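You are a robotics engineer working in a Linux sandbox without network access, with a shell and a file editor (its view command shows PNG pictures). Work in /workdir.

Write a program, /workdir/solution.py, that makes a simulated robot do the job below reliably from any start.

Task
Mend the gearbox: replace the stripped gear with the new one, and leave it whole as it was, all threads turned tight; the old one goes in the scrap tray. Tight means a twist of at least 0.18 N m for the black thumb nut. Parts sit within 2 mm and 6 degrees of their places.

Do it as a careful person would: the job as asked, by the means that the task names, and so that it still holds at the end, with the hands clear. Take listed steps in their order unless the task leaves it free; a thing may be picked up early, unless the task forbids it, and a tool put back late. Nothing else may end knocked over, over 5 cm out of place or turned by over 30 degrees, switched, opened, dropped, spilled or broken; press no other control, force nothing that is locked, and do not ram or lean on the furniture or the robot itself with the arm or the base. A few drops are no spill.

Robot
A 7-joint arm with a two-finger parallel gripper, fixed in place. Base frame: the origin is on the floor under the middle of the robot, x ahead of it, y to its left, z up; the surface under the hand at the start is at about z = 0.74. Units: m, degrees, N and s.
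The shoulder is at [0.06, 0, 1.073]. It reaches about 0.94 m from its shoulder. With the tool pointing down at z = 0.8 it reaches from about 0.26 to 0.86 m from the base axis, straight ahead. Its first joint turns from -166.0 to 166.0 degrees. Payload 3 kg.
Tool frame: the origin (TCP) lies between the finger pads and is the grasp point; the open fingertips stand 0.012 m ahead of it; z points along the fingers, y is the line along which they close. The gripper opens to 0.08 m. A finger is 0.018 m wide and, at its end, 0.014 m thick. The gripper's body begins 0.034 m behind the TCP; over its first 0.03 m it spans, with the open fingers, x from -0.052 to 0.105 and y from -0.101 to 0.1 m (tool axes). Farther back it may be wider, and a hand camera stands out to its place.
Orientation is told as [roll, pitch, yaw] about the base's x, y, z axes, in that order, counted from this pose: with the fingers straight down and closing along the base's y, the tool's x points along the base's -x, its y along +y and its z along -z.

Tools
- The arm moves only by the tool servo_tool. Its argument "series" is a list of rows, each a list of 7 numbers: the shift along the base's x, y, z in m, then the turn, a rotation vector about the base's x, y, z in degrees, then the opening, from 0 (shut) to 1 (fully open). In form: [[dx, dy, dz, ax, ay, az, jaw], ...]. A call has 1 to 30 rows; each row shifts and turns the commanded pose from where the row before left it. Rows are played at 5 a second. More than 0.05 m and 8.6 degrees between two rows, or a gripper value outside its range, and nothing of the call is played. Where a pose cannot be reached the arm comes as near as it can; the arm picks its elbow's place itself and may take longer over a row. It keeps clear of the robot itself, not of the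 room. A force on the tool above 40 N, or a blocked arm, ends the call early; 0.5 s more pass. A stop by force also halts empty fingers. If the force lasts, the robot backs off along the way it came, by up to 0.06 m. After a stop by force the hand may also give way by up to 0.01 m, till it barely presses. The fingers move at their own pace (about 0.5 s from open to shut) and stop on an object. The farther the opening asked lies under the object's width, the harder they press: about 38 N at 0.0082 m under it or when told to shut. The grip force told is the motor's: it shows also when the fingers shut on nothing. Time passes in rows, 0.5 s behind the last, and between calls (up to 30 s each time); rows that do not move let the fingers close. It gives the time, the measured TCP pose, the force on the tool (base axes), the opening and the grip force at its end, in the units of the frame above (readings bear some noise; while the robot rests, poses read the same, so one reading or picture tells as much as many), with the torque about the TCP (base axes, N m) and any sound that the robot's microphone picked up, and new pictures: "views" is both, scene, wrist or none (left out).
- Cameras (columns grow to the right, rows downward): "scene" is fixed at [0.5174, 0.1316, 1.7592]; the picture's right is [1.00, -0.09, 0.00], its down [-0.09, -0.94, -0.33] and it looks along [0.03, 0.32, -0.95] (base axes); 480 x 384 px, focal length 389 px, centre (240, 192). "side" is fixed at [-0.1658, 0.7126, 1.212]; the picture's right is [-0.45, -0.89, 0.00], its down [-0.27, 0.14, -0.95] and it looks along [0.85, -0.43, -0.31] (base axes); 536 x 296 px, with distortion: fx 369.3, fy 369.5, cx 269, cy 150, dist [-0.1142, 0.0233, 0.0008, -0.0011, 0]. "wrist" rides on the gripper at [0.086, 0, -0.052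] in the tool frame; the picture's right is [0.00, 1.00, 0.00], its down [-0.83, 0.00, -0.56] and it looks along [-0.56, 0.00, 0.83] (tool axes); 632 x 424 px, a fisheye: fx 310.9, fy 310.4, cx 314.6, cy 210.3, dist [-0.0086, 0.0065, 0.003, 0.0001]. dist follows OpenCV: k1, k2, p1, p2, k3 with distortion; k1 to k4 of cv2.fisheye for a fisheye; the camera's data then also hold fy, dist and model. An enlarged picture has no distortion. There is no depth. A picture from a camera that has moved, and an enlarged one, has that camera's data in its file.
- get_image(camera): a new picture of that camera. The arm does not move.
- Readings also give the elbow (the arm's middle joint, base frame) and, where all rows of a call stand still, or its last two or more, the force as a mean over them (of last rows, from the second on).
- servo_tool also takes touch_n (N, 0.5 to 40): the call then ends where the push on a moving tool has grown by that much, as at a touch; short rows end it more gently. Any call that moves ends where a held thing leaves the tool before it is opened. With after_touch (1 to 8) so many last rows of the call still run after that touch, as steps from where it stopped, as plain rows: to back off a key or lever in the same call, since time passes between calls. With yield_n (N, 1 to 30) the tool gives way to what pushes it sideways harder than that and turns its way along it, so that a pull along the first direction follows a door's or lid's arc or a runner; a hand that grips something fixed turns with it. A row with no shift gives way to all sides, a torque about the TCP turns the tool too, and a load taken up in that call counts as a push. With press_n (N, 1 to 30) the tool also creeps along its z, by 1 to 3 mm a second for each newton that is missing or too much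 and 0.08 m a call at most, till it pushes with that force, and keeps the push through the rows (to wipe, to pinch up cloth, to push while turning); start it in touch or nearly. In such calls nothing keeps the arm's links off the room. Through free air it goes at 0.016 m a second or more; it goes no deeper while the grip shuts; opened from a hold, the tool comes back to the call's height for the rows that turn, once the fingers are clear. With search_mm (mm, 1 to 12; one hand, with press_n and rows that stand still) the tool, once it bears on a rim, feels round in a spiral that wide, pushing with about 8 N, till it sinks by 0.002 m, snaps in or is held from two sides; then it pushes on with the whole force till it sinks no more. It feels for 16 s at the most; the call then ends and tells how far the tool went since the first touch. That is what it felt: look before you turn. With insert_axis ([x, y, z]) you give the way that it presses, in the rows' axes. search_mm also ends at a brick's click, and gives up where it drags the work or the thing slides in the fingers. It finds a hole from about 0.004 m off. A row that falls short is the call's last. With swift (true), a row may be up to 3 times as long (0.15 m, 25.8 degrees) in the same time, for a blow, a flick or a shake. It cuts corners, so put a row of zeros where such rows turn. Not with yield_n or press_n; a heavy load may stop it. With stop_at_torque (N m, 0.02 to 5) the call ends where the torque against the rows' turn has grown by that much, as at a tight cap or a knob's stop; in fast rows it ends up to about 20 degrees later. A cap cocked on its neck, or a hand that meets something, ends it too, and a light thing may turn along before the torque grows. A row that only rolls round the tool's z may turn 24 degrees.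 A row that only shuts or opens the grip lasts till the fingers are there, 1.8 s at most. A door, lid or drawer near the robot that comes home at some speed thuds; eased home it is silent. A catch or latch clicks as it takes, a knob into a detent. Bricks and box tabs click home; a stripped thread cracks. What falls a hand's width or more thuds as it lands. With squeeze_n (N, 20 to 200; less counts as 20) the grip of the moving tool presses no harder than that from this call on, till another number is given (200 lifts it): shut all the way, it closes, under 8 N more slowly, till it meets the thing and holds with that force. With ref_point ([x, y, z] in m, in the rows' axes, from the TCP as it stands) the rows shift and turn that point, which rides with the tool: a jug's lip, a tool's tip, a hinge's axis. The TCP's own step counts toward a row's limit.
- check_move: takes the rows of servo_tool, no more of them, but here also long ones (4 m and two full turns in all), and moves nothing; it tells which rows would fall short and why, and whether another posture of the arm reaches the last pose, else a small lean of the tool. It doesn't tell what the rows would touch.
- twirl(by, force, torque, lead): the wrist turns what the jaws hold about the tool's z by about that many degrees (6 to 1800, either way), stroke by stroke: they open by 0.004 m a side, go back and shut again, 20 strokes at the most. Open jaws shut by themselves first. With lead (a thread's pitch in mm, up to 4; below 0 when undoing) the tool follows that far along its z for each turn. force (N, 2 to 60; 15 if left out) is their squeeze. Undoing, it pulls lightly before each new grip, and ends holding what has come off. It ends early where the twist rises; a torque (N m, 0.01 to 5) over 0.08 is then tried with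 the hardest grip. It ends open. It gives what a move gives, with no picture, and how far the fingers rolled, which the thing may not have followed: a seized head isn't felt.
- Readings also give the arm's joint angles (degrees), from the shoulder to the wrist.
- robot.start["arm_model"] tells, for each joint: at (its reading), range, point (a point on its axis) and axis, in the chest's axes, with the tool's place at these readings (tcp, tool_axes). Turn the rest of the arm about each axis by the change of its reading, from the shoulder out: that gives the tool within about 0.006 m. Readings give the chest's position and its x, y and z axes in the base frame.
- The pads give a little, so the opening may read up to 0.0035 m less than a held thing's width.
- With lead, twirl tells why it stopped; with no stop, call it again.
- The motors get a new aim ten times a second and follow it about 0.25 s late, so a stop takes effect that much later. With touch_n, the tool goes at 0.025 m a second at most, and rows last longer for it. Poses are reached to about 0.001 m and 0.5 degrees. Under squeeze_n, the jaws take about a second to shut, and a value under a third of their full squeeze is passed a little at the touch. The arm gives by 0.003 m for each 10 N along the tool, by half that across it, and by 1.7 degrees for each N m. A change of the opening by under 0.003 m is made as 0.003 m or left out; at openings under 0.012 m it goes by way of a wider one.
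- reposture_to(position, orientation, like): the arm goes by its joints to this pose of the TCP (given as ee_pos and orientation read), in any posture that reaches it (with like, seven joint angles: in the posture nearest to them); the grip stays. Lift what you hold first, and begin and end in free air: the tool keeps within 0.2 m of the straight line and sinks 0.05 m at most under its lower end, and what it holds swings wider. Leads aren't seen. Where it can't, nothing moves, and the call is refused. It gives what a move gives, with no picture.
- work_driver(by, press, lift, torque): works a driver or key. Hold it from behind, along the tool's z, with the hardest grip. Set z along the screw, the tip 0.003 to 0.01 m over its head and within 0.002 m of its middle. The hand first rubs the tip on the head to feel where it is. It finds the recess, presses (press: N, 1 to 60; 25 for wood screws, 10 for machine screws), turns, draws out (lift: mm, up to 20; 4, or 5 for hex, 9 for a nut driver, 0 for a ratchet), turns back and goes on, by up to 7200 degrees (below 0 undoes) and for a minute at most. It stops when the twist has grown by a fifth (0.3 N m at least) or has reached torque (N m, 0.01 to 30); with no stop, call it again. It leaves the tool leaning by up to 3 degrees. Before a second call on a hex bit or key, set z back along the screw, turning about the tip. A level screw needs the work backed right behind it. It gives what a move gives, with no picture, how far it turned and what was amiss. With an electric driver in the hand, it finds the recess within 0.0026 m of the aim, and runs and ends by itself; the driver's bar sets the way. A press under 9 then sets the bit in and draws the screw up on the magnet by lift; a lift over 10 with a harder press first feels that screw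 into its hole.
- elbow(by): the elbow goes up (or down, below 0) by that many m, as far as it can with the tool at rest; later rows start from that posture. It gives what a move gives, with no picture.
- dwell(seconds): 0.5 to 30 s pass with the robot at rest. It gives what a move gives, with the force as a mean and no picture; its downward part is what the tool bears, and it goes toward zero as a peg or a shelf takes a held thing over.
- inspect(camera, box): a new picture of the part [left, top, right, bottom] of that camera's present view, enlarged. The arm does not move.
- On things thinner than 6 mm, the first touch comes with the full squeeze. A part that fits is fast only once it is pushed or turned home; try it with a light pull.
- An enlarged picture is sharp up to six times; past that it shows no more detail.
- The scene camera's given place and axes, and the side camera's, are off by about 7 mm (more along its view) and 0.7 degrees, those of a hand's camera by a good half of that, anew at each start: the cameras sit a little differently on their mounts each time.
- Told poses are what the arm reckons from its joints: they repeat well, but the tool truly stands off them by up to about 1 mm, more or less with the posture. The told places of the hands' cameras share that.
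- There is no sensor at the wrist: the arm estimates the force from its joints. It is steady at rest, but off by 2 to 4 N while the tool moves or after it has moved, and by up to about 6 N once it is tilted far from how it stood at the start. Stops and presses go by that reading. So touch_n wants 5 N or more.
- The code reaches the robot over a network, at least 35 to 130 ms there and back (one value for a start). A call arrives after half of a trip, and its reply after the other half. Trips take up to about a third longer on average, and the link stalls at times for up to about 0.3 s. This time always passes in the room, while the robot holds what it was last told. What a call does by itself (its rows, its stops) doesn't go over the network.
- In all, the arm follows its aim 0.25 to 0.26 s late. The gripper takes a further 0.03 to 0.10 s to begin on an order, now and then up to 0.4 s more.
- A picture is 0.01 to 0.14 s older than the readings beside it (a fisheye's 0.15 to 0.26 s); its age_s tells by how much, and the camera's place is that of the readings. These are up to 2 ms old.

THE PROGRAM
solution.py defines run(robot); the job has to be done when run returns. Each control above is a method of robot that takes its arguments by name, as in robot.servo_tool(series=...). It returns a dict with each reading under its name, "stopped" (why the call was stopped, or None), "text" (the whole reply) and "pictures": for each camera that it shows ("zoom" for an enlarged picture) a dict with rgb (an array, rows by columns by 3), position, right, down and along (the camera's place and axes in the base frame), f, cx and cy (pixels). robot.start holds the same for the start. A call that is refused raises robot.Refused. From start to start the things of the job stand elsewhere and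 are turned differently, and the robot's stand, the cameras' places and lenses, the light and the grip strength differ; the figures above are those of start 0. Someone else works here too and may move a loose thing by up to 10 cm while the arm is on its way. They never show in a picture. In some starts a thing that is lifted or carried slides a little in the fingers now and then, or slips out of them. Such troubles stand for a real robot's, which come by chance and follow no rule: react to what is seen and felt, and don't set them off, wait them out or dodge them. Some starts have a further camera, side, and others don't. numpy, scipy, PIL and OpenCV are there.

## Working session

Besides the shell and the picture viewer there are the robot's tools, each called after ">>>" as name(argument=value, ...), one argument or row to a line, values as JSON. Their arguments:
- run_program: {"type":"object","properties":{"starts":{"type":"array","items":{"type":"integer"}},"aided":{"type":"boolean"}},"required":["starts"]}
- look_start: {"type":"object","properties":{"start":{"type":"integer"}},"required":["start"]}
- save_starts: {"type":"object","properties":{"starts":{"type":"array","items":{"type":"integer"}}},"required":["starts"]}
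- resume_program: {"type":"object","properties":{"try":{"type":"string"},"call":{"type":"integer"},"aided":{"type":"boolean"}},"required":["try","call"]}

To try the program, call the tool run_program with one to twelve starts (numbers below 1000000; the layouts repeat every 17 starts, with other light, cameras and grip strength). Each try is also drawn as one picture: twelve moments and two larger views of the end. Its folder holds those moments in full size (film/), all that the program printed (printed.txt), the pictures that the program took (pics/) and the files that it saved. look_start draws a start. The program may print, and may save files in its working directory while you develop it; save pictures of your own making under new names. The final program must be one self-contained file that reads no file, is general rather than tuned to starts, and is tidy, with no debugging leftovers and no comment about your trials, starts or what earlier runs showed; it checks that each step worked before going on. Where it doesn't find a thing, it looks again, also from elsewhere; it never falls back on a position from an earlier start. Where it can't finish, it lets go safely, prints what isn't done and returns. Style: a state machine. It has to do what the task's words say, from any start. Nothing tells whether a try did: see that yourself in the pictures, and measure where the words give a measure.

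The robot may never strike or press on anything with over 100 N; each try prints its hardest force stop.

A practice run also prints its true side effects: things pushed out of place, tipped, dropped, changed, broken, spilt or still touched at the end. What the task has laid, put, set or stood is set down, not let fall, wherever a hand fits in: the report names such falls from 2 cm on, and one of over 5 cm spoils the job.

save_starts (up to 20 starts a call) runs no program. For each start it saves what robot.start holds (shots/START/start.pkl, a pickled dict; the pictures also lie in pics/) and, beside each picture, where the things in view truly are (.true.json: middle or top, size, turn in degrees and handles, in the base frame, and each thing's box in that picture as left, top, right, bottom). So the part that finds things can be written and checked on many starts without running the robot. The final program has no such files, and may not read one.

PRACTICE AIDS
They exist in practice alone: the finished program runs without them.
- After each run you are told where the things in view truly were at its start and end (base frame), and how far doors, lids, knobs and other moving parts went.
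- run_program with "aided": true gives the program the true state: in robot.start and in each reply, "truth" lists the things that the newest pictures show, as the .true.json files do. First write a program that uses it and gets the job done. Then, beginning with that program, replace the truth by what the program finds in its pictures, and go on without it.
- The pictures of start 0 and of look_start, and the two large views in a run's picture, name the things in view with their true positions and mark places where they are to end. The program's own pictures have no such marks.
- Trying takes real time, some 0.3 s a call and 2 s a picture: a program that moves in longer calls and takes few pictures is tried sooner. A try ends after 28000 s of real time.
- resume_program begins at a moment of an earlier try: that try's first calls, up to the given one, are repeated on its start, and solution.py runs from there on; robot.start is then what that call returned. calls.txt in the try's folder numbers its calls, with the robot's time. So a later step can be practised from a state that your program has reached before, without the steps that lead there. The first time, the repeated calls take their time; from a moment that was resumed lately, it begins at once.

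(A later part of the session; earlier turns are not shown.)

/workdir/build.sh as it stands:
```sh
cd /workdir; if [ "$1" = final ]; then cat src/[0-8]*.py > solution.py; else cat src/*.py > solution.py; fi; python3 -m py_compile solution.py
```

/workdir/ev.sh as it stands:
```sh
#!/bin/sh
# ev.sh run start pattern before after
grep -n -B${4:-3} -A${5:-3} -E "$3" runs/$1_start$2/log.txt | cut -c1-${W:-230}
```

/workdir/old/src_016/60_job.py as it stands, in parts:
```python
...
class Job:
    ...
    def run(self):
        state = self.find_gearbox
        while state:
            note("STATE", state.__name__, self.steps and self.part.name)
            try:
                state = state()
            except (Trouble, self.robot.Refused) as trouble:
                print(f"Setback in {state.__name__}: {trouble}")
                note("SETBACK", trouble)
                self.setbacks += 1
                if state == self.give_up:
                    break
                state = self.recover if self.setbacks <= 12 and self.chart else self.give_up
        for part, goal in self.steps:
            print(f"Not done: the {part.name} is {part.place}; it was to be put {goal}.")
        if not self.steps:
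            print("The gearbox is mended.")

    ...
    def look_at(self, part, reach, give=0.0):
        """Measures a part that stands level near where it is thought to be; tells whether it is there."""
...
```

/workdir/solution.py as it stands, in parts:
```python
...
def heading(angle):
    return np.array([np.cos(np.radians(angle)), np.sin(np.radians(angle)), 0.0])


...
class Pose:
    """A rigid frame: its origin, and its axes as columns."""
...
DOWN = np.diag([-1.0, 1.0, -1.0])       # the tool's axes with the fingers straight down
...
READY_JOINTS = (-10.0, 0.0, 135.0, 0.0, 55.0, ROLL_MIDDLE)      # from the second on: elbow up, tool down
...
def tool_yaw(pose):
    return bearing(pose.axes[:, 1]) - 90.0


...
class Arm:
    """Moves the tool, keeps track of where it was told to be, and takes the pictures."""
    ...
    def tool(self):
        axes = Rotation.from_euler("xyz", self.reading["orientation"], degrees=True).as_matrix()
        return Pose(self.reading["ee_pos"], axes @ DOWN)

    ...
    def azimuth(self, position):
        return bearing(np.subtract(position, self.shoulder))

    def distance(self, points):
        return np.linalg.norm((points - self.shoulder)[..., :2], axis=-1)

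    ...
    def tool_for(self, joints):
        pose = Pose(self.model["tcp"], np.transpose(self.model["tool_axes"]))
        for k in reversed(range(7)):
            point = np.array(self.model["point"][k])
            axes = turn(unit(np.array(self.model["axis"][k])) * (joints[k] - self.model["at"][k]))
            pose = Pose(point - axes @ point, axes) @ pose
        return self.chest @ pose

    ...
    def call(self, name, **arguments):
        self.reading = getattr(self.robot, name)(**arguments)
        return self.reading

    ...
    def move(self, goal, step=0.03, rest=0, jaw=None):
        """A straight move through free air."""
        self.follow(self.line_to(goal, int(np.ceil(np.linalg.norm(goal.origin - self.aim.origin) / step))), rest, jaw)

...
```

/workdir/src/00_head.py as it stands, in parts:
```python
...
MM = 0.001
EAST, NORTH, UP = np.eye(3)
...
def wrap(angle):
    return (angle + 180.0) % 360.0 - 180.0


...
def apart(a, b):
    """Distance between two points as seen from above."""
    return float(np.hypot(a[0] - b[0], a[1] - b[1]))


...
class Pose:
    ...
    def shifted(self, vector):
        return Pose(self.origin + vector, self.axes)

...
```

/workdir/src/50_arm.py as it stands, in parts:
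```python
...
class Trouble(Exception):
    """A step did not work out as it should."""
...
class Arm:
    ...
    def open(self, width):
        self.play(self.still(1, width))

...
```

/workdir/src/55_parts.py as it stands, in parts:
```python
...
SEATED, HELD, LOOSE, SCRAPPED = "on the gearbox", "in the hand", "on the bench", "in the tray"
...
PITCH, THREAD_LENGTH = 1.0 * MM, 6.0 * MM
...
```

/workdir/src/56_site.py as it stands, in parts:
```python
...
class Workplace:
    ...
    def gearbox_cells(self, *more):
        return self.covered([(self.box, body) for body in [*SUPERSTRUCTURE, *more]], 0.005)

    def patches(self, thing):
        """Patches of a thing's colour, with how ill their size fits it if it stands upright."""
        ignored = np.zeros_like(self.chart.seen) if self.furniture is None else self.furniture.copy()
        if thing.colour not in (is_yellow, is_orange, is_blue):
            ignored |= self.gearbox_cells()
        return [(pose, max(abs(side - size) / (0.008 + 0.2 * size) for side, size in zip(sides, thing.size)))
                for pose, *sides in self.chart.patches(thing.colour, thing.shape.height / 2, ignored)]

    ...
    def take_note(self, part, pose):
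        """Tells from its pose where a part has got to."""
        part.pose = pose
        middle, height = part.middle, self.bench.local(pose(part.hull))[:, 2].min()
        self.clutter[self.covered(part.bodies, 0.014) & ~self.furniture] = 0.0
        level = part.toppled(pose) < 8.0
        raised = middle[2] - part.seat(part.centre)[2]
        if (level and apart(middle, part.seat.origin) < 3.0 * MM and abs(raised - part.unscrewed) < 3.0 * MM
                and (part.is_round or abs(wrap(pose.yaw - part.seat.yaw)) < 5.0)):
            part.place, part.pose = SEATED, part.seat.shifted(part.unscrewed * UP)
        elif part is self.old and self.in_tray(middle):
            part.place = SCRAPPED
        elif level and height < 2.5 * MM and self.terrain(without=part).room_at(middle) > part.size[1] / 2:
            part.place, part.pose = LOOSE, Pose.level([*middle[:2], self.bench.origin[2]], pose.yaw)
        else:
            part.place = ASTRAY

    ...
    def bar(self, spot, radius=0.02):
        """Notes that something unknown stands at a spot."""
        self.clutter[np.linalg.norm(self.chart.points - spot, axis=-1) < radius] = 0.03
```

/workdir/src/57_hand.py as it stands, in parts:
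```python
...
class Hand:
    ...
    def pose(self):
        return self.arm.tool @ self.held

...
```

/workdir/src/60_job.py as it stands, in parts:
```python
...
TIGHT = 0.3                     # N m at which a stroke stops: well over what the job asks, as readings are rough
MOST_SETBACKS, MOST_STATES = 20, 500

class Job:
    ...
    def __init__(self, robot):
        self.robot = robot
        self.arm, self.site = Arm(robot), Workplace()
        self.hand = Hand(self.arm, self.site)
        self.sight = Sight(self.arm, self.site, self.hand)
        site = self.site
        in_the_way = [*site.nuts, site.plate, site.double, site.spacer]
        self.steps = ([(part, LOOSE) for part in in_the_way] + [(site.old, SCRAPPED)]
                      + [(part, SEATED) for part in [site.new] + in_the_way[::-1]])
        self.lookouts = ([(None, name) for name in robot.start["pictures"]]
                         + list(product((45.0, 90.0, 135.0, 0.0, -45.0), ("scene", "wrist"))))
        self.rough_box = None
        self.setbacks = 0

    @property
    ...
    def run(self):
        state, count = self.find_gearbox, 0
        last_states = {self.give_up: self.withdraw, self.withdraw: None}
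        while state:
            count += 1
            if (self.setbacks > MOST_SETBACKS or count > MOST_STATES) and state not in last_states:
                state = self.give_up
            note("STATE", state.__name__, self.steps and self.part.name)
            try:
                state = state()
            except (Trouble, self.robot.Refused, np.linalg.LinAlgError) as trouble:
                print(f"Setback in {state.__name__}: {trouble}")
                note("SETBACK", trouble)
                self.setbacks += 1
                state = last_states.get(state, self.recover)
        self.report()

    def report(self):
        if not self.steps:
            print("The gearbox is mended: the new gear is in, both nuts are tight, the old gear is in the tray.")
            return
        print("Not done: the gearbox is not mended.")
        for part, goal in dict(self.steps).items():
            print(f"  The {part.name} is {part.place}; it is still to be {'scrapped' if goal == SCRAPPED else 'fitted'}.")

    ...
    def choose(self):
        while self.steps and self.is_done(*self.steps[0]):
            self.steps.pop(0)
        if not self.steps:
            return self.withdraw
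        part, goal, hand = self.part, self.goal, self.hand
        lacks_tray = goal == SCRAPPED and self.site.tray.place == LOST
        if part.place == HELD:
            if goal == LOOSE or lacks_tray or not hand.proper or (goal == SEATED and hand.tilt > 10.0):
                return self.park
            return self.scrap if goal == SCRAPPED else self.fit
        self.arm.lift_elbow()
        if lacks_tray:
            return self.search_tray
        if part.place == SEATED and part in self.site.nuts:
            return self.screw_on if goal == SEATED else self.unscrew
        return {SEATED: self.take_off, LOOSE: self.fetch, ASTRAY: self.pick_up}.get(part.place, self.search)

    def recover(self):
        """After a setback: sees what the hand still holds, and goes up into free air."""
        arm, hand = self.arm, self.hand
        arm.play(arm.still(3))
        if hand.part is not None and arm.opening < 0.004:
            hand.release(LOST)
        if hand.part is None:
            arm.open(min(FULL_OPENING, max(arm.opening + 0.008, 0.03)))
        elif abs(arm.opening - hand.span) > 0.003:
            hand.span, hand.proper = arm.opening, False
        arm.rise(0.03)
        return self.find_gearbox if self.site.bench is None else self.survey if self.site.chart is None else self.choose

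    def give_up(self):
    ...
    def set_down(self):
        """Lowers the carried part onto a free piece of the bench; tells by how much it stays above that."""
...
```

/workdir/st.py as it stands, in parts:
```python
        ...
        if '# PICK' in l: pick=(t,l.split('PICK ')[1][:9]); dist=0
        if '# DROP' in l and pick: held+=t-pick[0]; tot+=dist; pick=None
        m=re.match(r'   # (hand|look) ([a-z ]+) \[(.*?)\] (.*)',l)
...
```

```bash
        """One stroke, the hand following the thread; tells why it was stopped, if it was."""
        arm, roll = self.arm, self.arm.roll
        self.hand.check_width(nut, nut.width)
        before = nut.unscrewed
        stopped = arm.play(arm.roll_rows(angle, np.clip(before + angle / 360 * PITCH, 0, THREAD_LENGTH) - before), **options)
        turned = roll - arm.roll
        nut.unscrewed = float(np.clip(before + turned / 360 * PITCH, 0, THREAD_LENGTH))
        nut.pose = nut.seat.shifted(nut.unscrewed * UP)
        return stopped, abs(turned)

    def unscrew(self):
        arm, nut = self.arm, self.part
        self.look_at_seat(nut)
        self.grip_nut(nut, STROKE_ENDS[1], UNDO_SQUEEZE)
        nut.tight = False
        for _ in range(20):
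            if self.turn_nut(nut, STROKE)[0]:
                raise Trouble("the hand was stopped while undoing a nut")
            if nut.unscrewed >= THREAD_LENGTH and self.comes_free():
                nut.pose = Pose.level(arm.tool.origin - nut.grip_height * UP)
                self.hand.lift(nut, nut.width)
                return self.choose
            arm.regrip(nut.width + PLAY, -STROKE)
        raise Trouble("the nut does not come off")

    def comes_free(self):
        """A light pull: a nut whose thread still holds keeps the hand down."""
        arm = self.arm
        arm.play(arm.still(3))
        height, force = arm.tool.origin[2], arm.force[2]
        arm.rise(3.0 * MM, step=1.0 * MM, rest=3)
        free = arm.tool.origin[2] - height > 1.5 * MM and arm.force[2] - force > -6.0
        note("pull", (arm.tool.origin[2] - height) / MM, arm.force[2] - force)
        if not free:
            arm.rise(-3.0 * MM)
        return free

    def take_off(self):
        part, hand = self.part, self.hand
        self.look_at_seat(part)
        hand.take(part, tool_pose(part.pose.origin + part.grip_height * UP, hand.work_yaw), part.width)
        return self.choose

    def set_down(self):
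        """Lowers the carried part onto a free piece of the bench; tells by how much it stays above that."""
        arm, hand, terrain = self.arm, self.hand, self.site.terrain()
        spot = hand.free_spot(terrain)
        yaws = arm.yaws_at(spot) if hand.part.is_round else [hand.work_yaw]
        goal = hand.resting_pose(spot, yaws, terrain, uprightness=0.8)
        hand.hover(goal, CARRY_HEIGHT)
        touched = arm.feel_down(arm.tool.origin[2] - goal.origin[2] + 0.008)
        hand.check_hold()
        gap = arm.tool.origin[2] - goal.origin[2]
        note("park gap", gap / MM, touched)
        if gap > 0.012:
            self.site.bar(spot)
        return gap

    def park(self):
        part, hand = self.part, self.hand
        if self.set_down() > 0.012:
            raise Trouble("the place on the bench is not free")
        stands = hand.proper and part.toppled(hand.pose) < 12.0
        hand.let_go(LOOSE if stands else LOST)
        part.pose = Pose.level([*part.middle[:2], self.site.bench.origin[2]], part.pose.yaw)
        return self.choose

    def scrap(self):
        """Lays the stripped gear into the tray."""
        arm, hand, gear, tray = self.arm, self.hand, self.part, self.site.tray

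        def in_tray():
            floor = tray.pose.origin + TRAY_FLOOR.high * MM * UP - 0.005 * heading(arm.azimuth(tray.pose.origin))
            return hand.resting_pose(floor, arm.yaws_at(floor), self.site.terrain(), uprightness=0.0)

        hand.hover(in_tray(), 0.06)
        if not self.sight.look_at(tray, 0.02):
            tray.place = LOST
            raise Trouble("the scrap tray is not where it was")
        goal = in_tray()
        hand.hover(goal, 0.03)
        arm.feel_down(arm.tool.origin[2] - goal.origin[2] + 0.005)
        hand.check_hold()
        note("tray gap", (arm.tool.origin[2] - goal.origin[2]) / MM)
        if arm.tool.origin[2] - goal.origin[2] > 0.012:
            hand.proper = False
            raise Trouble("the gear did not reach the tray's floor")
        hand.let_go(SCRAPPED)
        gear.pose = Pose.level([*gear.middle[:2], tray.pose.origin[2] + TRAY_FLOOR.high * MM])
        arm.rise(0.02, rest=2, jaw=0.05)
        if not (self.sight.look_at(gear, 0.015) and self.site.in_tray(gear.middle)):
            gear.place = LOST
        note("in tray", gear.place, tray.pose.local(gear.pose.origin))
        return self.choose

    # -------------------------------------------------------------- putting together

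    def fetch(self):
        """Takes a part that stands on the bench."""
        part, hand = self.part, self.hand
        hand.hover(hand.proper_grip(part)[0], 0.045, jaw=part.width + 0.032)
        found, part.place = self.sight.look_at(part, 0.012), LOOSE
        if not found:
            part.place = LOST
            raise Trouble(f"the {part.name} is not where it was")
        self.grasp(part, *hand.proper_grip(part))
        return self.choose

    def pick_up(self):
        """Takes a part that has fallen over, or onto other things."""
        self.grasp(self.part, *self.hand.righting_grip(self.part))
        return self.choose

    def grasp(self, part, grip, span):
        """Takes a loose part; one that the fingers miss has to be found anew."""
        try:
            self.hand.hover(grip, 0.03, jaw=span + PLAY)
            self.hand.take(part, grip, span)
        except Trouble:
            if part.place != HELD:
                part.place = LOST
            raise

    def fit(self):
        """Puts the carried part on its shaft or stud."""
        arm, hand, part, box = self.arm, self.hand, self.part, self.site.box
        top, rest = box.origin[2] + part.pin_top * MM, part.seat.shifted(part.unscrewed * UP)
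        clear = box.origin[2] + STUD_TOP * MM + 0.012
        hand.travel(hand.fitting_pose([*rest.origin[:2], clear]))
        for offset in 1.5 * MM * np.array([0 * EAST, 0 * EAST, EAST, -EAST, NORTH, -NORTH]):
            if not self.sight.look_in_hand() or hand.tilt > 10.0:
                break
            goal = hand.fitting_pose([*rest(offset)[:2], top + 0.004])
            arm.move(Pose([*goal.origin[:2], arm.aim.origin[2]], goal.axes))
            arm.move(goal, step=0.008, rest=1)
            arm.settle(goal)
            if self.push_home(rest.origin[2], top):
                hand.let_go(SEATED)
                part.pose = rest
                return self.check_seat
            arm.rise(clear - hand.pose.origin[2], step=0.006, rest=2)
        hand.proper = False
        raise Trouble(f"the {part.name} does not go on")

    def push_home(self, rest, top):
        """Slides the carried part down its pin, with a firmer push where it catches; tells whether it got home."""
        hand = self.hand
        for push in (7.0, 12.0):
            self.arm.feel_down(hand.pose.origin[2] - rest + 0.004, push)
            hand.check_hold()
            note("fit gap", (hand.pose.origin[2] - rest) / MM, self.arm.force)
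            if hand.pose.origin[2] < rest + 1.5 * MM:
                return True
            if hand.pose.origin[2] > top - 2.5 * MM:
                break
        return False

    def check_seat(self):
        """A look at the part just fitted; one that does not sit right is looked for from all round."""
        part, expected = self.part, self.part.pose
        self.arm.play(self.arm.still(2, part.width + 0.032))
        found = self.sight.look_at(part, 0.003, give=0.003)
        note("seat check", found, (part.pose.origin - expected.origin) / MM)
        if not found or np.linalg.norm(part.pose.origin - expected.origin) > 3.0 * MM:
            part.place = LOST
        part.pose = expected
        return self.choose

    def screw_on(self):
        """Turns the nut down until three strokes running are stopped at once by its twist."""
        arm, nut = self.arm, self.part
        self.hand.hover(tool_pose(nut.pose.origin + nut.grip_height * UP, tool_yaw(arm.aim)), 0.03, nut.width + PLAY)
        self.grip_nut(nut, STROKE_ENDS[0], TIGHTEN_SQUEEZE)
        stops = 0
        for _ in range(22):
            stopped, turned = self.turn_nut(nut, -STROKE, stop_at_torque=min(TIGHT, 0.008 * arm.reading["grasp_force"]))
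            stops = stops + 1 if stopped and turned < 100.0 else 0
            if stops == 3:
                break
            arm.regrip(nut.width + PLAY, turned)
        note("screwed", stops, nut.unscrewed / MM)
        if stops < 3 or nut.unscrewed > 1.5 * MM:
            self.steps.insert(0, (nut, LOOSE))
            raise Trouble("the nut does not run down and get tight")
        nut.tight, nut.unscrewed, nut.pose = True, 0.0, nut.seat
        arm.open(nut.width + PLAY)
        arm.rise(0.035)
        return self.check_seat


def run(robot):
    Job(robot).run()
E
python3 - <<'E'
p='/workdir/src/90_dev.py'; s=open(p).read()
s=s.replace('''def note(*a):
''','''_state = dict(held=None, drops=0)
INJECT = 0.0
def note(*a):
    if a[0] == 'PICK': _state['held'] = a[1]
    if a[0] == 'DROP': _state['held'] = None
    if a[0] == 'STATE': _state['state'] = a[1]
''')
s=s.replace('''            try: r = getattr(s._r, name)(**k)
''','''            slip = False
            if INJECT and name == 'servo_tool' and _state['held'] and 'touch_n' not in k and _state['drops'] < MOST_DROPS:
                rows = np.array(k['series']); moving = np.flatnonzero(np.linalg.norm(rows[:, :3], axis=1) > 0.003)
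                hit = moving[s.rng.random(len(moving)) < INJECT]
                if len(hit):
                    slip = True; _state['drops'] += 1
                    rows = rows[:min(hit[0] + 2, 29)]; rows[min(hit[0], len(rows) - 1):, 6] = min(1.0, s.opening / 0.08 + 0.3)
                    k = dict(k, series=rows.tolist())
            try:
                r = getattr(s._r, name)(**k)
                if slip:
                    s._r.servo_tool(series=[[0, 0, 0.03, 0, 0, 0, rows[-1, 6]]] * 1, views='none')
                    r = dict(s._r.servo_tool(series=[[0, 0, 0, 0, 0, 0, 0]], views='none'))
                    r['stopped'] = 'stopped in row 1: the held thing left the tool (injected)'; r['text'] += '\\n' + r['stopped']
                s.opening = r.get('opening', s.opening)
''')
s=s.replace("s.Refused = r.Refused; s.n = 0","s.Refused = r.Refused; s.n = 0; s.opening = 0.08; s.rng = np.random.default_rng(int(abs(sum(r.start['joint angles'])) * 1000) + SEED)")
s=s.replace("INJECT = 0.0\n","INJECT, MOST_DROPS, SEED = 0.0, 4, 0\n")
open(p,'w').write(s)
E
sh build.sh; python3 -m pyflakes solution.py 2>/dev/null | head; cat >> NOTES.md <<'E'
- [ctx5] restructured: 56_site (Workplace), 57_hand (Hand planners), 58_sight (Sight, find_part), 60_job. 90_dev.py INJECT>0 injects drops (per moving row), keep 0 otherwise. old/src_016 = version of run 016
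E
```

```text
(no output)
```

```bash
cd /workdir && python3 - <<'E'
def sub(p,*pairs):
    s=open(p).read()
    for a,b in pairs:
        assert s.count(a)==1,(p,a,s.count(a))
        s=s.replace(a,b)
    open(p,'w').write(s)
sub('src/56_site.py',
('''        ignored = np.zeros_like(self.chart.seen) if self.furniture is None else self.furniture.copy()
        if thing.colour not in (is_yellow, is_orange, is_blue):
            ignored |= self.gearbox_cells()
''','''        ignored = np.zeros_like(self.chart.seen)
        if thing.colour in (is_dark, is_beige):
            ignored = self.gearbox_cells() | self.furniture
'''),
('''        if (level and apart(middle, part.seat.origin) < 3.0 * MM and abs(raised - part.unscrewed) < 3.0 * MM
                and (part.is_round or abs(wrap(pose.yaw - part.seat.yaw)) < 5.0)):
            part.place, part.pose = SEATED, part.seat.shifted(part.unscrewed * UP)
''','''        on_pin = level and apart(middle, part.seat.origin) < 3.0 * MM
        if on_pin and part in self.nuts and 2.5 * MM < raised < THREAD_LENGTH + 3.0 * MM:
            part.place, part.tight, part.unscrewed = SEATED, False, min(raised, THREAD_LENGTH)
            part.pose = part.seat.shifted(part.unscrewed * UP)
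        elif on_pin and abs(raised) <= 2.5 * MM and (part.is_round or abs(wrap(pose.yaw - part.seat.yaw)) < 5.0):
            part.place, part.pose, part.unscrewed = SEATED, part.seat, 0.0
'''))
sub('src/60_job.py',
('''        state, count = self.find_gearbox, 0
        last_states = {self.give_up: self.withdraw, self.withdraw: None}
        while state:
            count += 1
            if (self.setbacks > MOST_SETBACKS or count > MOST_STATES) and state not in last_states:
                state = self.give_up
''','''        state = self.find_gearbox
        while state:
'''),
('''                state = last_states.get(state, self.recover)
        self.report()
''','''                state = self.after_setback(state)
        self.report()

    def after_setback(self, state):
        if state == self.recover and self.setbacks > MOST_SETBACKS:
            return self.give_up
        return {self.give_up: self.withdraw, self.withdraw: None}.get(state, self.recover)
'''),
("MOST_SETBACKS, MOST_STATES = 20, 500","MOST_SETBACKS, MOST_CHOICES = 20, 200"),
("        self.setbacks = 0\n","        self.setbacks = self.choices = 0\n"),
('''        part, goal, hand = self.part, self.goal, self.hand
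''','''        self.choices += 1
        if self.choices > MOST_CHOICES:
            return self.give_up
        part, goal, hand = self.part, self.goal, self.hand
'''),
('''        return self.find_gearbox if self.site.bench is None else self.survey if self.site.chart is None else self.choose
''','''        if self.setbacks > MOST_SETBACKS:
            return self.give_up
        return self.find_gearbox if self.site.bench is None else self.survey if self.site.chart is None else self.choose
'''),
('''        if gap > 0.012:
            self.site.bar(spot)
        return gap
''','''        if gap > 0.012 and hand.proper:
            self.site.bar(spot)
            hand.proper = False
            raise Trouble("the place on the bench is not free")
'''),
('''onto a free piece of the bench; tells by how much it stays above that."""''','''onto a free piece of the bench."""'''),
('''        if self.set_down() > 0.012:
            raise Trouble("the place on the bench is not free")
''','''        self.set_down()
'''),
('''        found, part.place = self.sight.look_at(part, 0.012), LOOSE
        if not found:
''','''        if not self.sight.look_at(part, 0.012):
'''),
('''        top, rest = box.origin[2] + part.pin_top * MM, part.seat.shifted(part.unscrewed * UP)
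''','''        part.unscrewed = THREAD_LENGTH if part in self.site.nuts else 0.0
        top, rest = box.origin[2] + part.pin_top * MM, part.seat.shifted(part.unscrewed * UP)
'''))
E
cat > sub.py <<'E'
def sub(p,*pairs):
    p='/workdir/src/'+p
    s=open(p).read()
    for a,b in pairs:
        assert s.count(a)==1,(p,a,s.count(a))
        s=s.replace(a,b)
    open(p,'w').write(s)
E
sed -i "s/if '# DROP' in l and pick/if '# DROP' in l and pick/" st.py; sh build.sh && echo ok
```

```text
ok
```

>>> run_program(
  starts=[174,181,3],
  aided=true,
)

```text
start 174: the program ran to its end; ended at 79 s after 261 calls; force stops 0; side effects: none; picture: runs/018_start174/film.png
truly, at the start (base frame, m): new gear middle [0.228, 0.612, 0.75], turned 149.0 degrees; double gear middle [0.158, 0.74, 0.774], turned 0.0 degrees; input pinion middle [0.124, 0.74, 0.774], turned 0.0 degrees; gearbox top plate middle [0.163, 0.74, 0.794], turned 0.0 degrees; black thumb nut middle [0.095, 0.74, 0.805], turned 0.0 degrees; black thumb nut middle [0.231, 0.74, 0.805], turned 0.0 degrees; stripped gear middle [0.192, 0.74, 0.77], turned 0.0 degrees; scrap tray top [0.347, 0.81, 0.744], turned 0.0 degrees; long side board middle [-0.148, 0.635, 0.761], turned 0.0 degrees; long side board middle [-0.148, 0.679, 0.761], turned 0.0 degrees
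truly, at the end (base frame, m): new gear middle [0.228, 0.612, 0.75], turned 149.0 degrees; double gear middle [0.158, 0.74, 0.774], turned 0.0 degrees; input pinion middle [0.124, 0.74, 0.774], turned 0.0 degrees; gearbox top plate middle [0.163, 0.74, 0.794], turned 0.0 degrees; black thumb nut middle [0.095, 0.74, 0.805], turned 0.0 degrees; black thumb nut middle [0.231, 0.74, 0.805], turned 0.0 degrees; stripped gear middle [0.192, 0.74, 0.77], turned 0.0 degrees; scrap tray top [0.347, 0.81, 0.744], turned 0.0 degrees
Setback in measure_gearbox: the arm finds no way into its working posture
Setback in measure_gearbox: the arm finds no way into its working posture
Setback in measure_gearbox: the arm finds no way into its working posture
Setback in find_gearbox: the arm finds no way into its working posture
Setback in find_gearbox: the arm finds no way into its working posture
Setback in find_gearbox: the arm finds no way into its working posture
Setback in find_gearbox: the arm finds no way into its working posture
Setback in recover: the arm fell short of its aim
Setback in recover: the arm fell short of its aim
Setback in recover: the arm fell short of its aim
Setback in recover: the arm fell short of its aim
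Setback in recover: the arm fell short of its aim
Setback in recover: the arm fell short of its aim
Setback in recover: the arm fell short of its aim
Setback in recover: the arm fell short of its aim
Setback in recover: the arm fell short of its aim
Setback in recover: the arm fell short of its aim
Setback in recover: the arm fell short of its aim
Setback in recover: the arm fell short of its aim
Setback in recover: the arm fell short of its aim
Setback in recover: the arm fell short of its aim
Setback in withdraw: the arm finds no way into its working posture
Not done: the gearbox is not mended.
  The left thumb nut is on the gearbox; it is still to be fitted.
  The right thumb nut is on the gearbox; it is still to be fitted.
  The top plate is on the gearbox; it is still to be fitted.
  The double gear is on the gearbox; it is still to be fitted.
  The spacer is on the gearbox; it is still to be fitted.
  The stripped gear is on the gearbox; it is still to be scrapped.
  The new gear is not found; it is still to be fitted.

start 181: the program ran to its end; ended at 750 s after 338 calls; force stops 0; side effects: none; picture: runs/018_start181/film.png
truly, at the start (base frame, m): new gear middle [0.142, 0.844, 0.75], turned -159.0 degrees; double gear middle [0.058, 0.74, 0.774], turned 0.0 degrees; input pinion middle [0.024, 0.74, 0.774], turned 0.0 degrees; gearbox top plate middle [0.063, 0.74, 0.794], turned 0.0 degrees; black thumb nut middle [-0.005, 0.74, 0.805], turned 0.0 degrees; black thumb nut middle [0.131, 0.74, 0.805], turned 0.0 degrees; stripped gear middle [0.092, 0.74, 0.77], turned 0.0 degrees; scrap tray top [0.247, 0.81, 0.744], turned 0.0 degrees
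truly, at the end (base frame, m): new gear middle [0.092, 0.74, 0.77], turned -179.0 degrees; double gear middle [0.058, 0.74, 0.774], turned 0.0 degrees; input pinion middle [0.024, 0.74, 0.774], turned 0.0 degrees; gearbox top plate middle [0.063, 0.74, 0.794], turned 0.0 degrees; black thumb nut middle [-0.005, 0.74, 0.805], turned 141.0 degrees; black thumb nut middle [0.131, 0.74, 0.805], turned 156.0 degrees; stripped gear middle [0.247, 0.804, 0.754], turned 67.0 degrees; scrap tray top [0.246, 0.807, 0.744], turned 0.0 degrees; long side board middle [-0.248, 0.635, 0.761], turned 0.0 degrees; long side board middle [-0.248, 0.679, 0.761], turned 0.0 degrees
The gearbox is mended: the new gear is in, both nuts are tight, the old gear is in the tray.

start 3: the program ran to its end; ended at 833 s after 360 calls; force stops 0; side effects: none; picture: runs/018_start3/film.png
truly, at the start (base frame, m): new gear middle [0.247, 0.642, 0.75], turned -57.0 degrees; double gear middle [0.008, 0.69, 0.774], turned 0.0 degrees; input pinion middle [-0.026, 0.69, 0.774], turned 0.0 degrees; gearbox top plate middle [0.013, 0.69, 0.794], turned 0.0 degrees; black thumb nut middle [-0.055, 0.69, 0.805], turned 0.0 degrees; black thumb nut middle [0.081, 0.69, 0.805], turned 0.0 degrees; stripped gear middle [0.043, 0.69, 0.77], turned 0.0 degrees; scrap tray top [0.198, 0.76, 0.744], turned 0.0 degrees; long side board middle [-0.297, 0.585, 0.761], turned 0.0 degrees; long side board middle [-0.297, 0.629, 0.761], turned 0.0 degrees; mudguard middle [-0.302, 0.685, 0.756], turned 0.0 degrees; mudguard middle [-0.302, 0.743, 0.756], turned 0.0 degrees
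truly, at the end (base frame, m): new gear middle [0.043, 0.69, 0.77], turned -62.0 degrees; double gear middle [0.008, 0.69, 0.774], turned -7.0 degrees; input pinion middle [-0.026, 0.69, 0.774], turned 0.0 degrees; gearbox top plate middle [0.013, 0.69, 0.794], turned 0.0 degrees; black thumb nut middle [-0.055, 0.69, 0.805], turned 113.0 degrees; black thumb nut middle [0.081, 0.69, 0.805], turned 152.0 degrees; stripped gear middle [0.198, 0.754, 0.754], turned -65.0 degrees; scrap tray top [0.198, 0.76, 0.744], turned 0.0 degrees; long side board middle [-0.297, 0.585, 0.761], turned 0.0 degrees; long side board middle [-0.297, 0.629, 0.761], turned 0.0 degrees
Setback in fetch: the fingers do not hold the double gear
The gearbox is mended: the new gear is in, both nuts are tight, the old gear is in the tray.
```

```bash
cd /workdir && python3 st.py 18; grep -v "^   [#@]" runs/018_start174/log.txt | head -30 | python3 -c "
import sys,re
for l in sys.stdin:
    l=re.sub(r'(\d\.\d\d)\d+',r'\1',l); print(l.strip()[:250])"; W=200 sh ev.sh 018 3 "SETBACK" 14 12
```

```text
3 t833 held 145s 2.9m minq 0.68 l:stripped 0.71 l:stripped gaps [0.2, 0.6, 0.2, -0.3, 0.4, 0.5] | !the fingers do not hold the double gear
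174 t79 held 0s 0.0m minq  gaps [] | !the arm finds no way into its working posture; short@42; !the arm fell short of its aim; short@45; short@48; short@51; short@54; short@57; short@60; short@63; short@66; short@69; short@72; short@75; short@78; short@81
181 t750 held 166s 3.2m minq 0.65 l:stripped 0.65 l:stripped gaps [0.6, 0.3, 0.7, -0.0, 3.1, -0.0, 0.5] | 
1 get_image {'camera': 'scene'}
2 inspect {'camera': 'scene', 'box': [140, 107, 246, 213]}
3 servo {'n': 1} 1.4 [-0.16, 0.37, 1.06] [0.0, 0.0, 0.0] F [0.03, 0.0, -0.01] Mz 0.01 w 0.08 0.0 j 53 60 92 e1.34
REFUSED reposture_to {'position': [0.11, 0.47, 1.03], 'orientation': [-0.00, -0.00, 132.84], 'like': [82.85, -10.0, 0.0, 135.0, 0.0, 55.0, -50.0]} it found no way there; nothing moved
REFUSED reposture_to {'position': [-0.03, 0.43, 1.10], 'orientation': [5.62, -2.11, 67.05], 'like': [67.97, -24.95, 30.25, 136.1, 18.3, 62.3, 21.1]} it found no way there; nothing moved
REFUSED reposture_to {'position': [-0.11, 0.40, 1.10], 'orientation': [4.40, 0.85, 34.14], 'like': [60.53, -32.42, 45.37, 136.64, 27.45, 65.94, 56.65]} it found no way there; nothing moved
REFUSED reposture_to {'position': [-0.14, 0.39, 1.08], 'orientation': [2.32, 1.18, 17.25], 'like': [56.81, -36.16, 52.93, 136.92, 32.02, 67.77, 74.42]} it found no way there; nothing moved
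REFUSED reposture_to {'position': [-0.15, 0.38, 1.07], 'orientation': [1.14, 0.81, 8.66], 'like': [54.95, -38.03, 56.71, 137.06, 34.31, 68.68, 83.31]} it found no way there; nothing moved
REFUSED reposture_to {'position': [-0.16, 0.37, 1.06], 'orientation': [0.57, 0.48, 4.33], 'like': [54.02, -38.96, 58.60, 137.13, 35.45, 69.14, 87.75]} it found no way there; nothing moved
REFUSED reposture_to {'position': [-0.16, 0.37, 1.06], 'orientation': [0.29, 0.27, 2.16], 'like': [53.56, -39.43, 59.55, 137.16, 36.02, 69.37, 89.97]} it found no way there; nothing moved
4 repos {'position': [-0.16, 0.37, 1.06], 'orientation': [0.15, 0.16, 1.07], 'like': [53.33, -39.66, 60.02, 137.18, 36.31, 69.48, 91.08]} 2.5 [-0.16, 0.37, 1.06] [0.0, 0.0, 1.0] F [-1.0, -1.4, -0.6] Mz -0.01 w 0.08 0.0 j 53 60 91 e1.34
REFUSED reposture_to {'position': [0.11, 0.47, 1.03], 'orientation': [-0.00, -0.00, 132.84], 'like': [82.85, -10.0, 0.0, 135.0, 0.0, 55.0, -50.0]} it found no way there; nothing moved
REFUSED reposture_to {'position': [-0.03, 0.43, 1.10], 'orientation': [5.52, -2.12, 67.52], 'like': [67.97, -24.8, 30.1, 136.0, 18.1, 62.35, 20.6]} it found no way there; nothing moved
REFUSED reposture_to {'position': [-0.10, 0.40, 1.10], 'orientation': [4.33, 0.80, 34.86], 'like': [60.53, -32.2, 45.15, 136.5, 27.15, 66.02, 55.90]} it found no way there; nothing moved
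REFUSED reposture_to {'position': [-0.13, 0.39, 1.08], 'orientation': [2.28, 1.15, 18.11], 'like': [56.81, -35.9, 52.67, 136.75, 31.67, 67.86, 73.55]} it found no way there; nothing moved
REFUSED reposture_to {'position': [-0.15, 0.38, 1.07], 'orientation': [1.10, 0.79, 9.60], 'like': [54.95, -37.75, 56.43, 136.87, 33.93, 68.78, 82.37]} it found no way there; nothing moved
REFUSED reposture_to {'position': [-0.15, 0.38, 1.07], 'orientation': [0.52, 0.47, 5.32], 'like': [54.02, -38.67, 58.31, 136.93, 35.06, 69.24, 86.78]} it found no way there; nothing moved
REFUSED reposture_to {'position': [-0.16, 0.37, 1.06], 'orientation': [0.24, 0.27, 3.16], 'like': [53.56, -39.13, 59.25, 136.96, 35.63, 69.47, 88.99]} it found no way there; nothing moved
REFUSED reposture_to {'position': [-0.16, 0.37, 1.06], 'orientation': [0.10, 0.16, 2.08], 'like': [53.33, -39.36, 59.72, 136.98, 35.91, 69.58, 90.09]} it found no way there; nothing moved
REFUSED reposture_to {'position': [-0.16, 0.37, 1.06], 'orientation': [0.03, 0.10, 1.55], 'like': [53.21, -39.48, 59.96, 136.99, 36.05, 69.64, 90.64]} it found no way there; nothing moved
REFUSED reposture_to {'position': [-0.16, 0.37, 1.06], 'orientation': [0.00, 0.07, 1.28], 'like': [53.15, -39.54, 60.08, 136.99, 36.12, 69.67, 90.92]} it found no way there; nothing moved
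REFUSED reposture_to {'position': [-0.16, 0.37, 1.06], 'orientation': [-0.01, 0.05, 1.14], 'like': [53.12, -39.57, 60.14, 136.99, 36.16, 69.68, 91.06]} it found no way there; nothing moved
REFUSED reposture_to {'position': [-0.16, 0.37, 1.06], 'orientation': [-0.02, 0.05, 1.07], 'like': [53.11, -39.58, 60.17, 136.99, 36.18, 69.69, 91.13]} it found no way there; nothing moved
REFUSED reposture_to {'position': [-0.16, 0.37, 1.06], 'orientation': [-0.02, 0.04, 1.04], 'like': [53.10, -39.59, 60.18, 136.99, 36.19, 69.69, 91.16]} it found no way there; nothing moved
REFUSED reposture_to {'position': [-0.16, 0.37, 1.06], 'orientation': [-0.02, 0.04, 1.02], 'like': [53.10, -39.59, 60.19, 136.99, 36.19, 69.69, 91.18]} it found no way there; nothing moved
REFUSED reposture_to {'position': [-0.16, 0.37, 1.06], 'orientation': [-0.03, 0.04, 1.01], 'like': [53.10, -39.59, 60.19, 136.99, 36.19, 69.69, 91.19]} it found no way there; nothing moved
REFUSED reposture_to {'position': [-0.16, 0.37, 1.06], 'orientation': [-0.03, 0.04, 1.01], 'like': [53.10, -39.59, 60.19, 136.99, 36.19, 69.69, 91.19]} it found no way there; nothing moved
5 servo {'n': 3} 4.3 [-0.16, 0.37, 1.06] [0.0, 0.0, 1.0] F [-0.97, -1.42, -0.71] Mz 0.0 w 0.08 0.1 j 53 60 91 e1.34
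6 servo {'n': 1} 5.1 [-0.16, 0.37, 1.06] [0.0, 0.0, 1.0] F [-0.95, -1.41, -0.66] Mz -0.01 w 0.08 0.1 j 53 60 91 e1.34
7 servo {'n': 3} 6.3 [-0.16, 0.37, 1.09] [0.0, 0.0, 1.0] F [1.0, -1.2, -2.5] Mz -0.03 w 0.08 0.1 j 53 57 91 e1.34
307-191 elbow {'by': 0.15} 452.9 [0.0415, 0.688, 0.8413] [0.2, -0.2, -98.8] F [-1.1, 0.3, 0.4] Mz -0.03 w 0.0798 0.0 j 73 21 -158 e1.25 out of reach, approached as far as the arm can: row 1
308-   # STATE fetch double gear
309-   # plan [-0.0083 -0.2211 -0.021 ] roll -80.0 lean 0.0 span 0.015 over 0.0 crowd 0.0 cost 0.009
310-192 servo {'n': 16} 459.2 [0.004, 0.4673, 0.814] [0.1, 0.2, 176.6] F [-1.52, -0.29, 0.33] Mz 0.13 w 0.0479 0.1 j 86 9 -73 e1.35 
311-193 inspect {'camera': 'wrist', 'box': [230, 141, 404, 315]}
312-   # look double gear [-2.1165  0.7073  0.    ] [0.0022 0.4686 0.7397] 0.851
313-   @ dump 18 look
314-   # plan [-0.0104 -0.2204 -0.021 ] roll -80.0 lean 0.0 span 0.015 over 0.0 crowd 0.0 cost 0.009
315-194 servo {'n': 5} 463.2 [0.0014, 0.468, 0.7984] [0.1, 0.2, 176.6] F [-0.76, -0.21, 0.28] Mz 0.16 w 0.0278 0.0 j 88 7 -73 e1.34 
316-195 servo {'n': 1} 464.0 [0.0015, 0.468, 0.7985] [0.1, 0.2, 176.6] F [-0.68, -0.34, 0.23] Mz 0.16 w 0.0278 0.1 j 88 7 -73 e1.34 
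317-196 servo {'n': 2} 464.9 [0.0015, 0.468, 0.7927] [0.1, 0.2, 176.6] F [-0.6, -0.2, -0.6] Mz 0.11 w 0.0278 0.0 j 88 6 -73 e1.34 
318-197 servo {'n': 2} 465.9 [0.0022, 0.4688, 0.7927] [-0.2, -0.2, 177.1] F [-0.4, -0.3, -0.3] Mz 0.13 w 0.0278 0.1 j 88 7 -74 e1.34 
319-198 servo {'touch_n': 8.0, 'n': 10} 468.5 [0.0024, 0.4688, 0.7688] [-0.2, -0.2, 177.1] F [-0.1, -0.2, 0.9] Mz 0.07 w 0.0278 0.0 j 89 6 -73 e1.33 
320-199 servo {'squeeze_n': 32.0, 'n': 1} 469.8 [0.0024, 0.4688, 0.7689] [-0.2, -0.2, 177.1] F [-0.17, -0.15, 0.87] Mz 0.07 w 0.0 0.1 j 89 6 -73 e1.33 
321:   # SETBACK the fingers do not hold the double gear
322-   # STATE recover double gear
323-200 servo {'n': 3} 471.0 [0.0024, 0.4688, 0.7689] [-0.2, -0.2, 177.1] F [-0.18, -0.15, 0.88] Mz 0.07 w 0.0 0.0 j 89 6 -73 e1.33 
324-201 servo {'n': 1} 472.0 [0.0024, 0.4688, 0.7689] [-0.2, -0.2, 177.1] F [-0.16, -0.15, 0.89] Mz 0.07 w 0.03 0.0 j 89 6 -73 e1.33 
325-202 servo {'n': 3} 473.1 [0.0024, 0.4682, 0.7984] [-0.2, -0.2, 177.1] F [-0.7, 0.3, -0.2] Mz -0.03 w 0.03 0.1 j 87 8 -74 e1.34 
326-   # STATE choose double gear
327-   # STATE search double gear
328-203 servo {'n': 3} 474.3 [0.0028, 0.4683, 0.8803] [-0.2, -0.3, 177.1] F [-0.2, 0.8, 0.2] Mz 0.03 w 0.03 0.1 j 83 13 -78 e1.38 
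329-204 servo {'n': 15} 478.3 [0.0422, 0.4882, 1.0196] [0.2, -0.3, 89.7] F [-0.07, -0.38, 0.16] Mz -0.07 w 0.08 0.1 j 77 14 0 e1.40 
330-205 get_image {'camera': 'wrist'}
331-206 servo {'n': 15} 482.5 [0.0421, 0.6881, 1.0197] [0.2, -0.2, 89.7] F [0.47, 0.31, -0.05] Mz 0.11 w 0.08 0.1 j 83 9 4 e1.32 
332-207 get_image {'camera': 'wrist'}
333-   @ dump 19 chart
```

```bash
cd /workdir && cat src/[0-5]*.py > solution.py && cat >> solution.py <<'E'
def note(*a): pass
def run(robot):
    arm=Arm(robot)
    def st(tag): print(tag, np.round(arm.tool.origin,2), round(tool_yaw(arm.tool)), np.round(arm.reading['joint angles']).astype(int), np.round(arm.reading['elbow'],2))
    def rep(az):
        j=np.array([az,*READY_JOINTS]); p=arm.tool_for(j)
        try:
            arm.call('reposture_to',position=p.origin.tolist(),orientation=Rotation.from_matrix(p.axes@DOWN).as_euler('xyz',degrees=True).tolist(),like=j.tolist()); arm.aim=arm.tool; st('  ok'); return True
        except robot.Refused as e: print('  refused'); return False
    st('start')
    mode=int(round(abs(robot.start['ee_pos'][0])*1e4))
    if rep(85): return
    print(robot.check_move(series=[[0,0,0,0,0,90,1],[0.3,0.3,0,0,0,0,1]])['text'])
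    for k in range(6):
        az=arm.azimuth(arm.aim.origin); r=arm.distance(arm.aim.origin)
        goal=arm.shoulder+min(0.5,r+0.05)*heading(az-15); goal[2]=1.04
        try: arm.move(Pose(goal,arm.aim.axes))
        except Trouble as t: print(t)
        st('moved')
        arm.call('elbow',by=0.1); st('elbow')
        if rep(85): return
E
```

```text
(no output)
```

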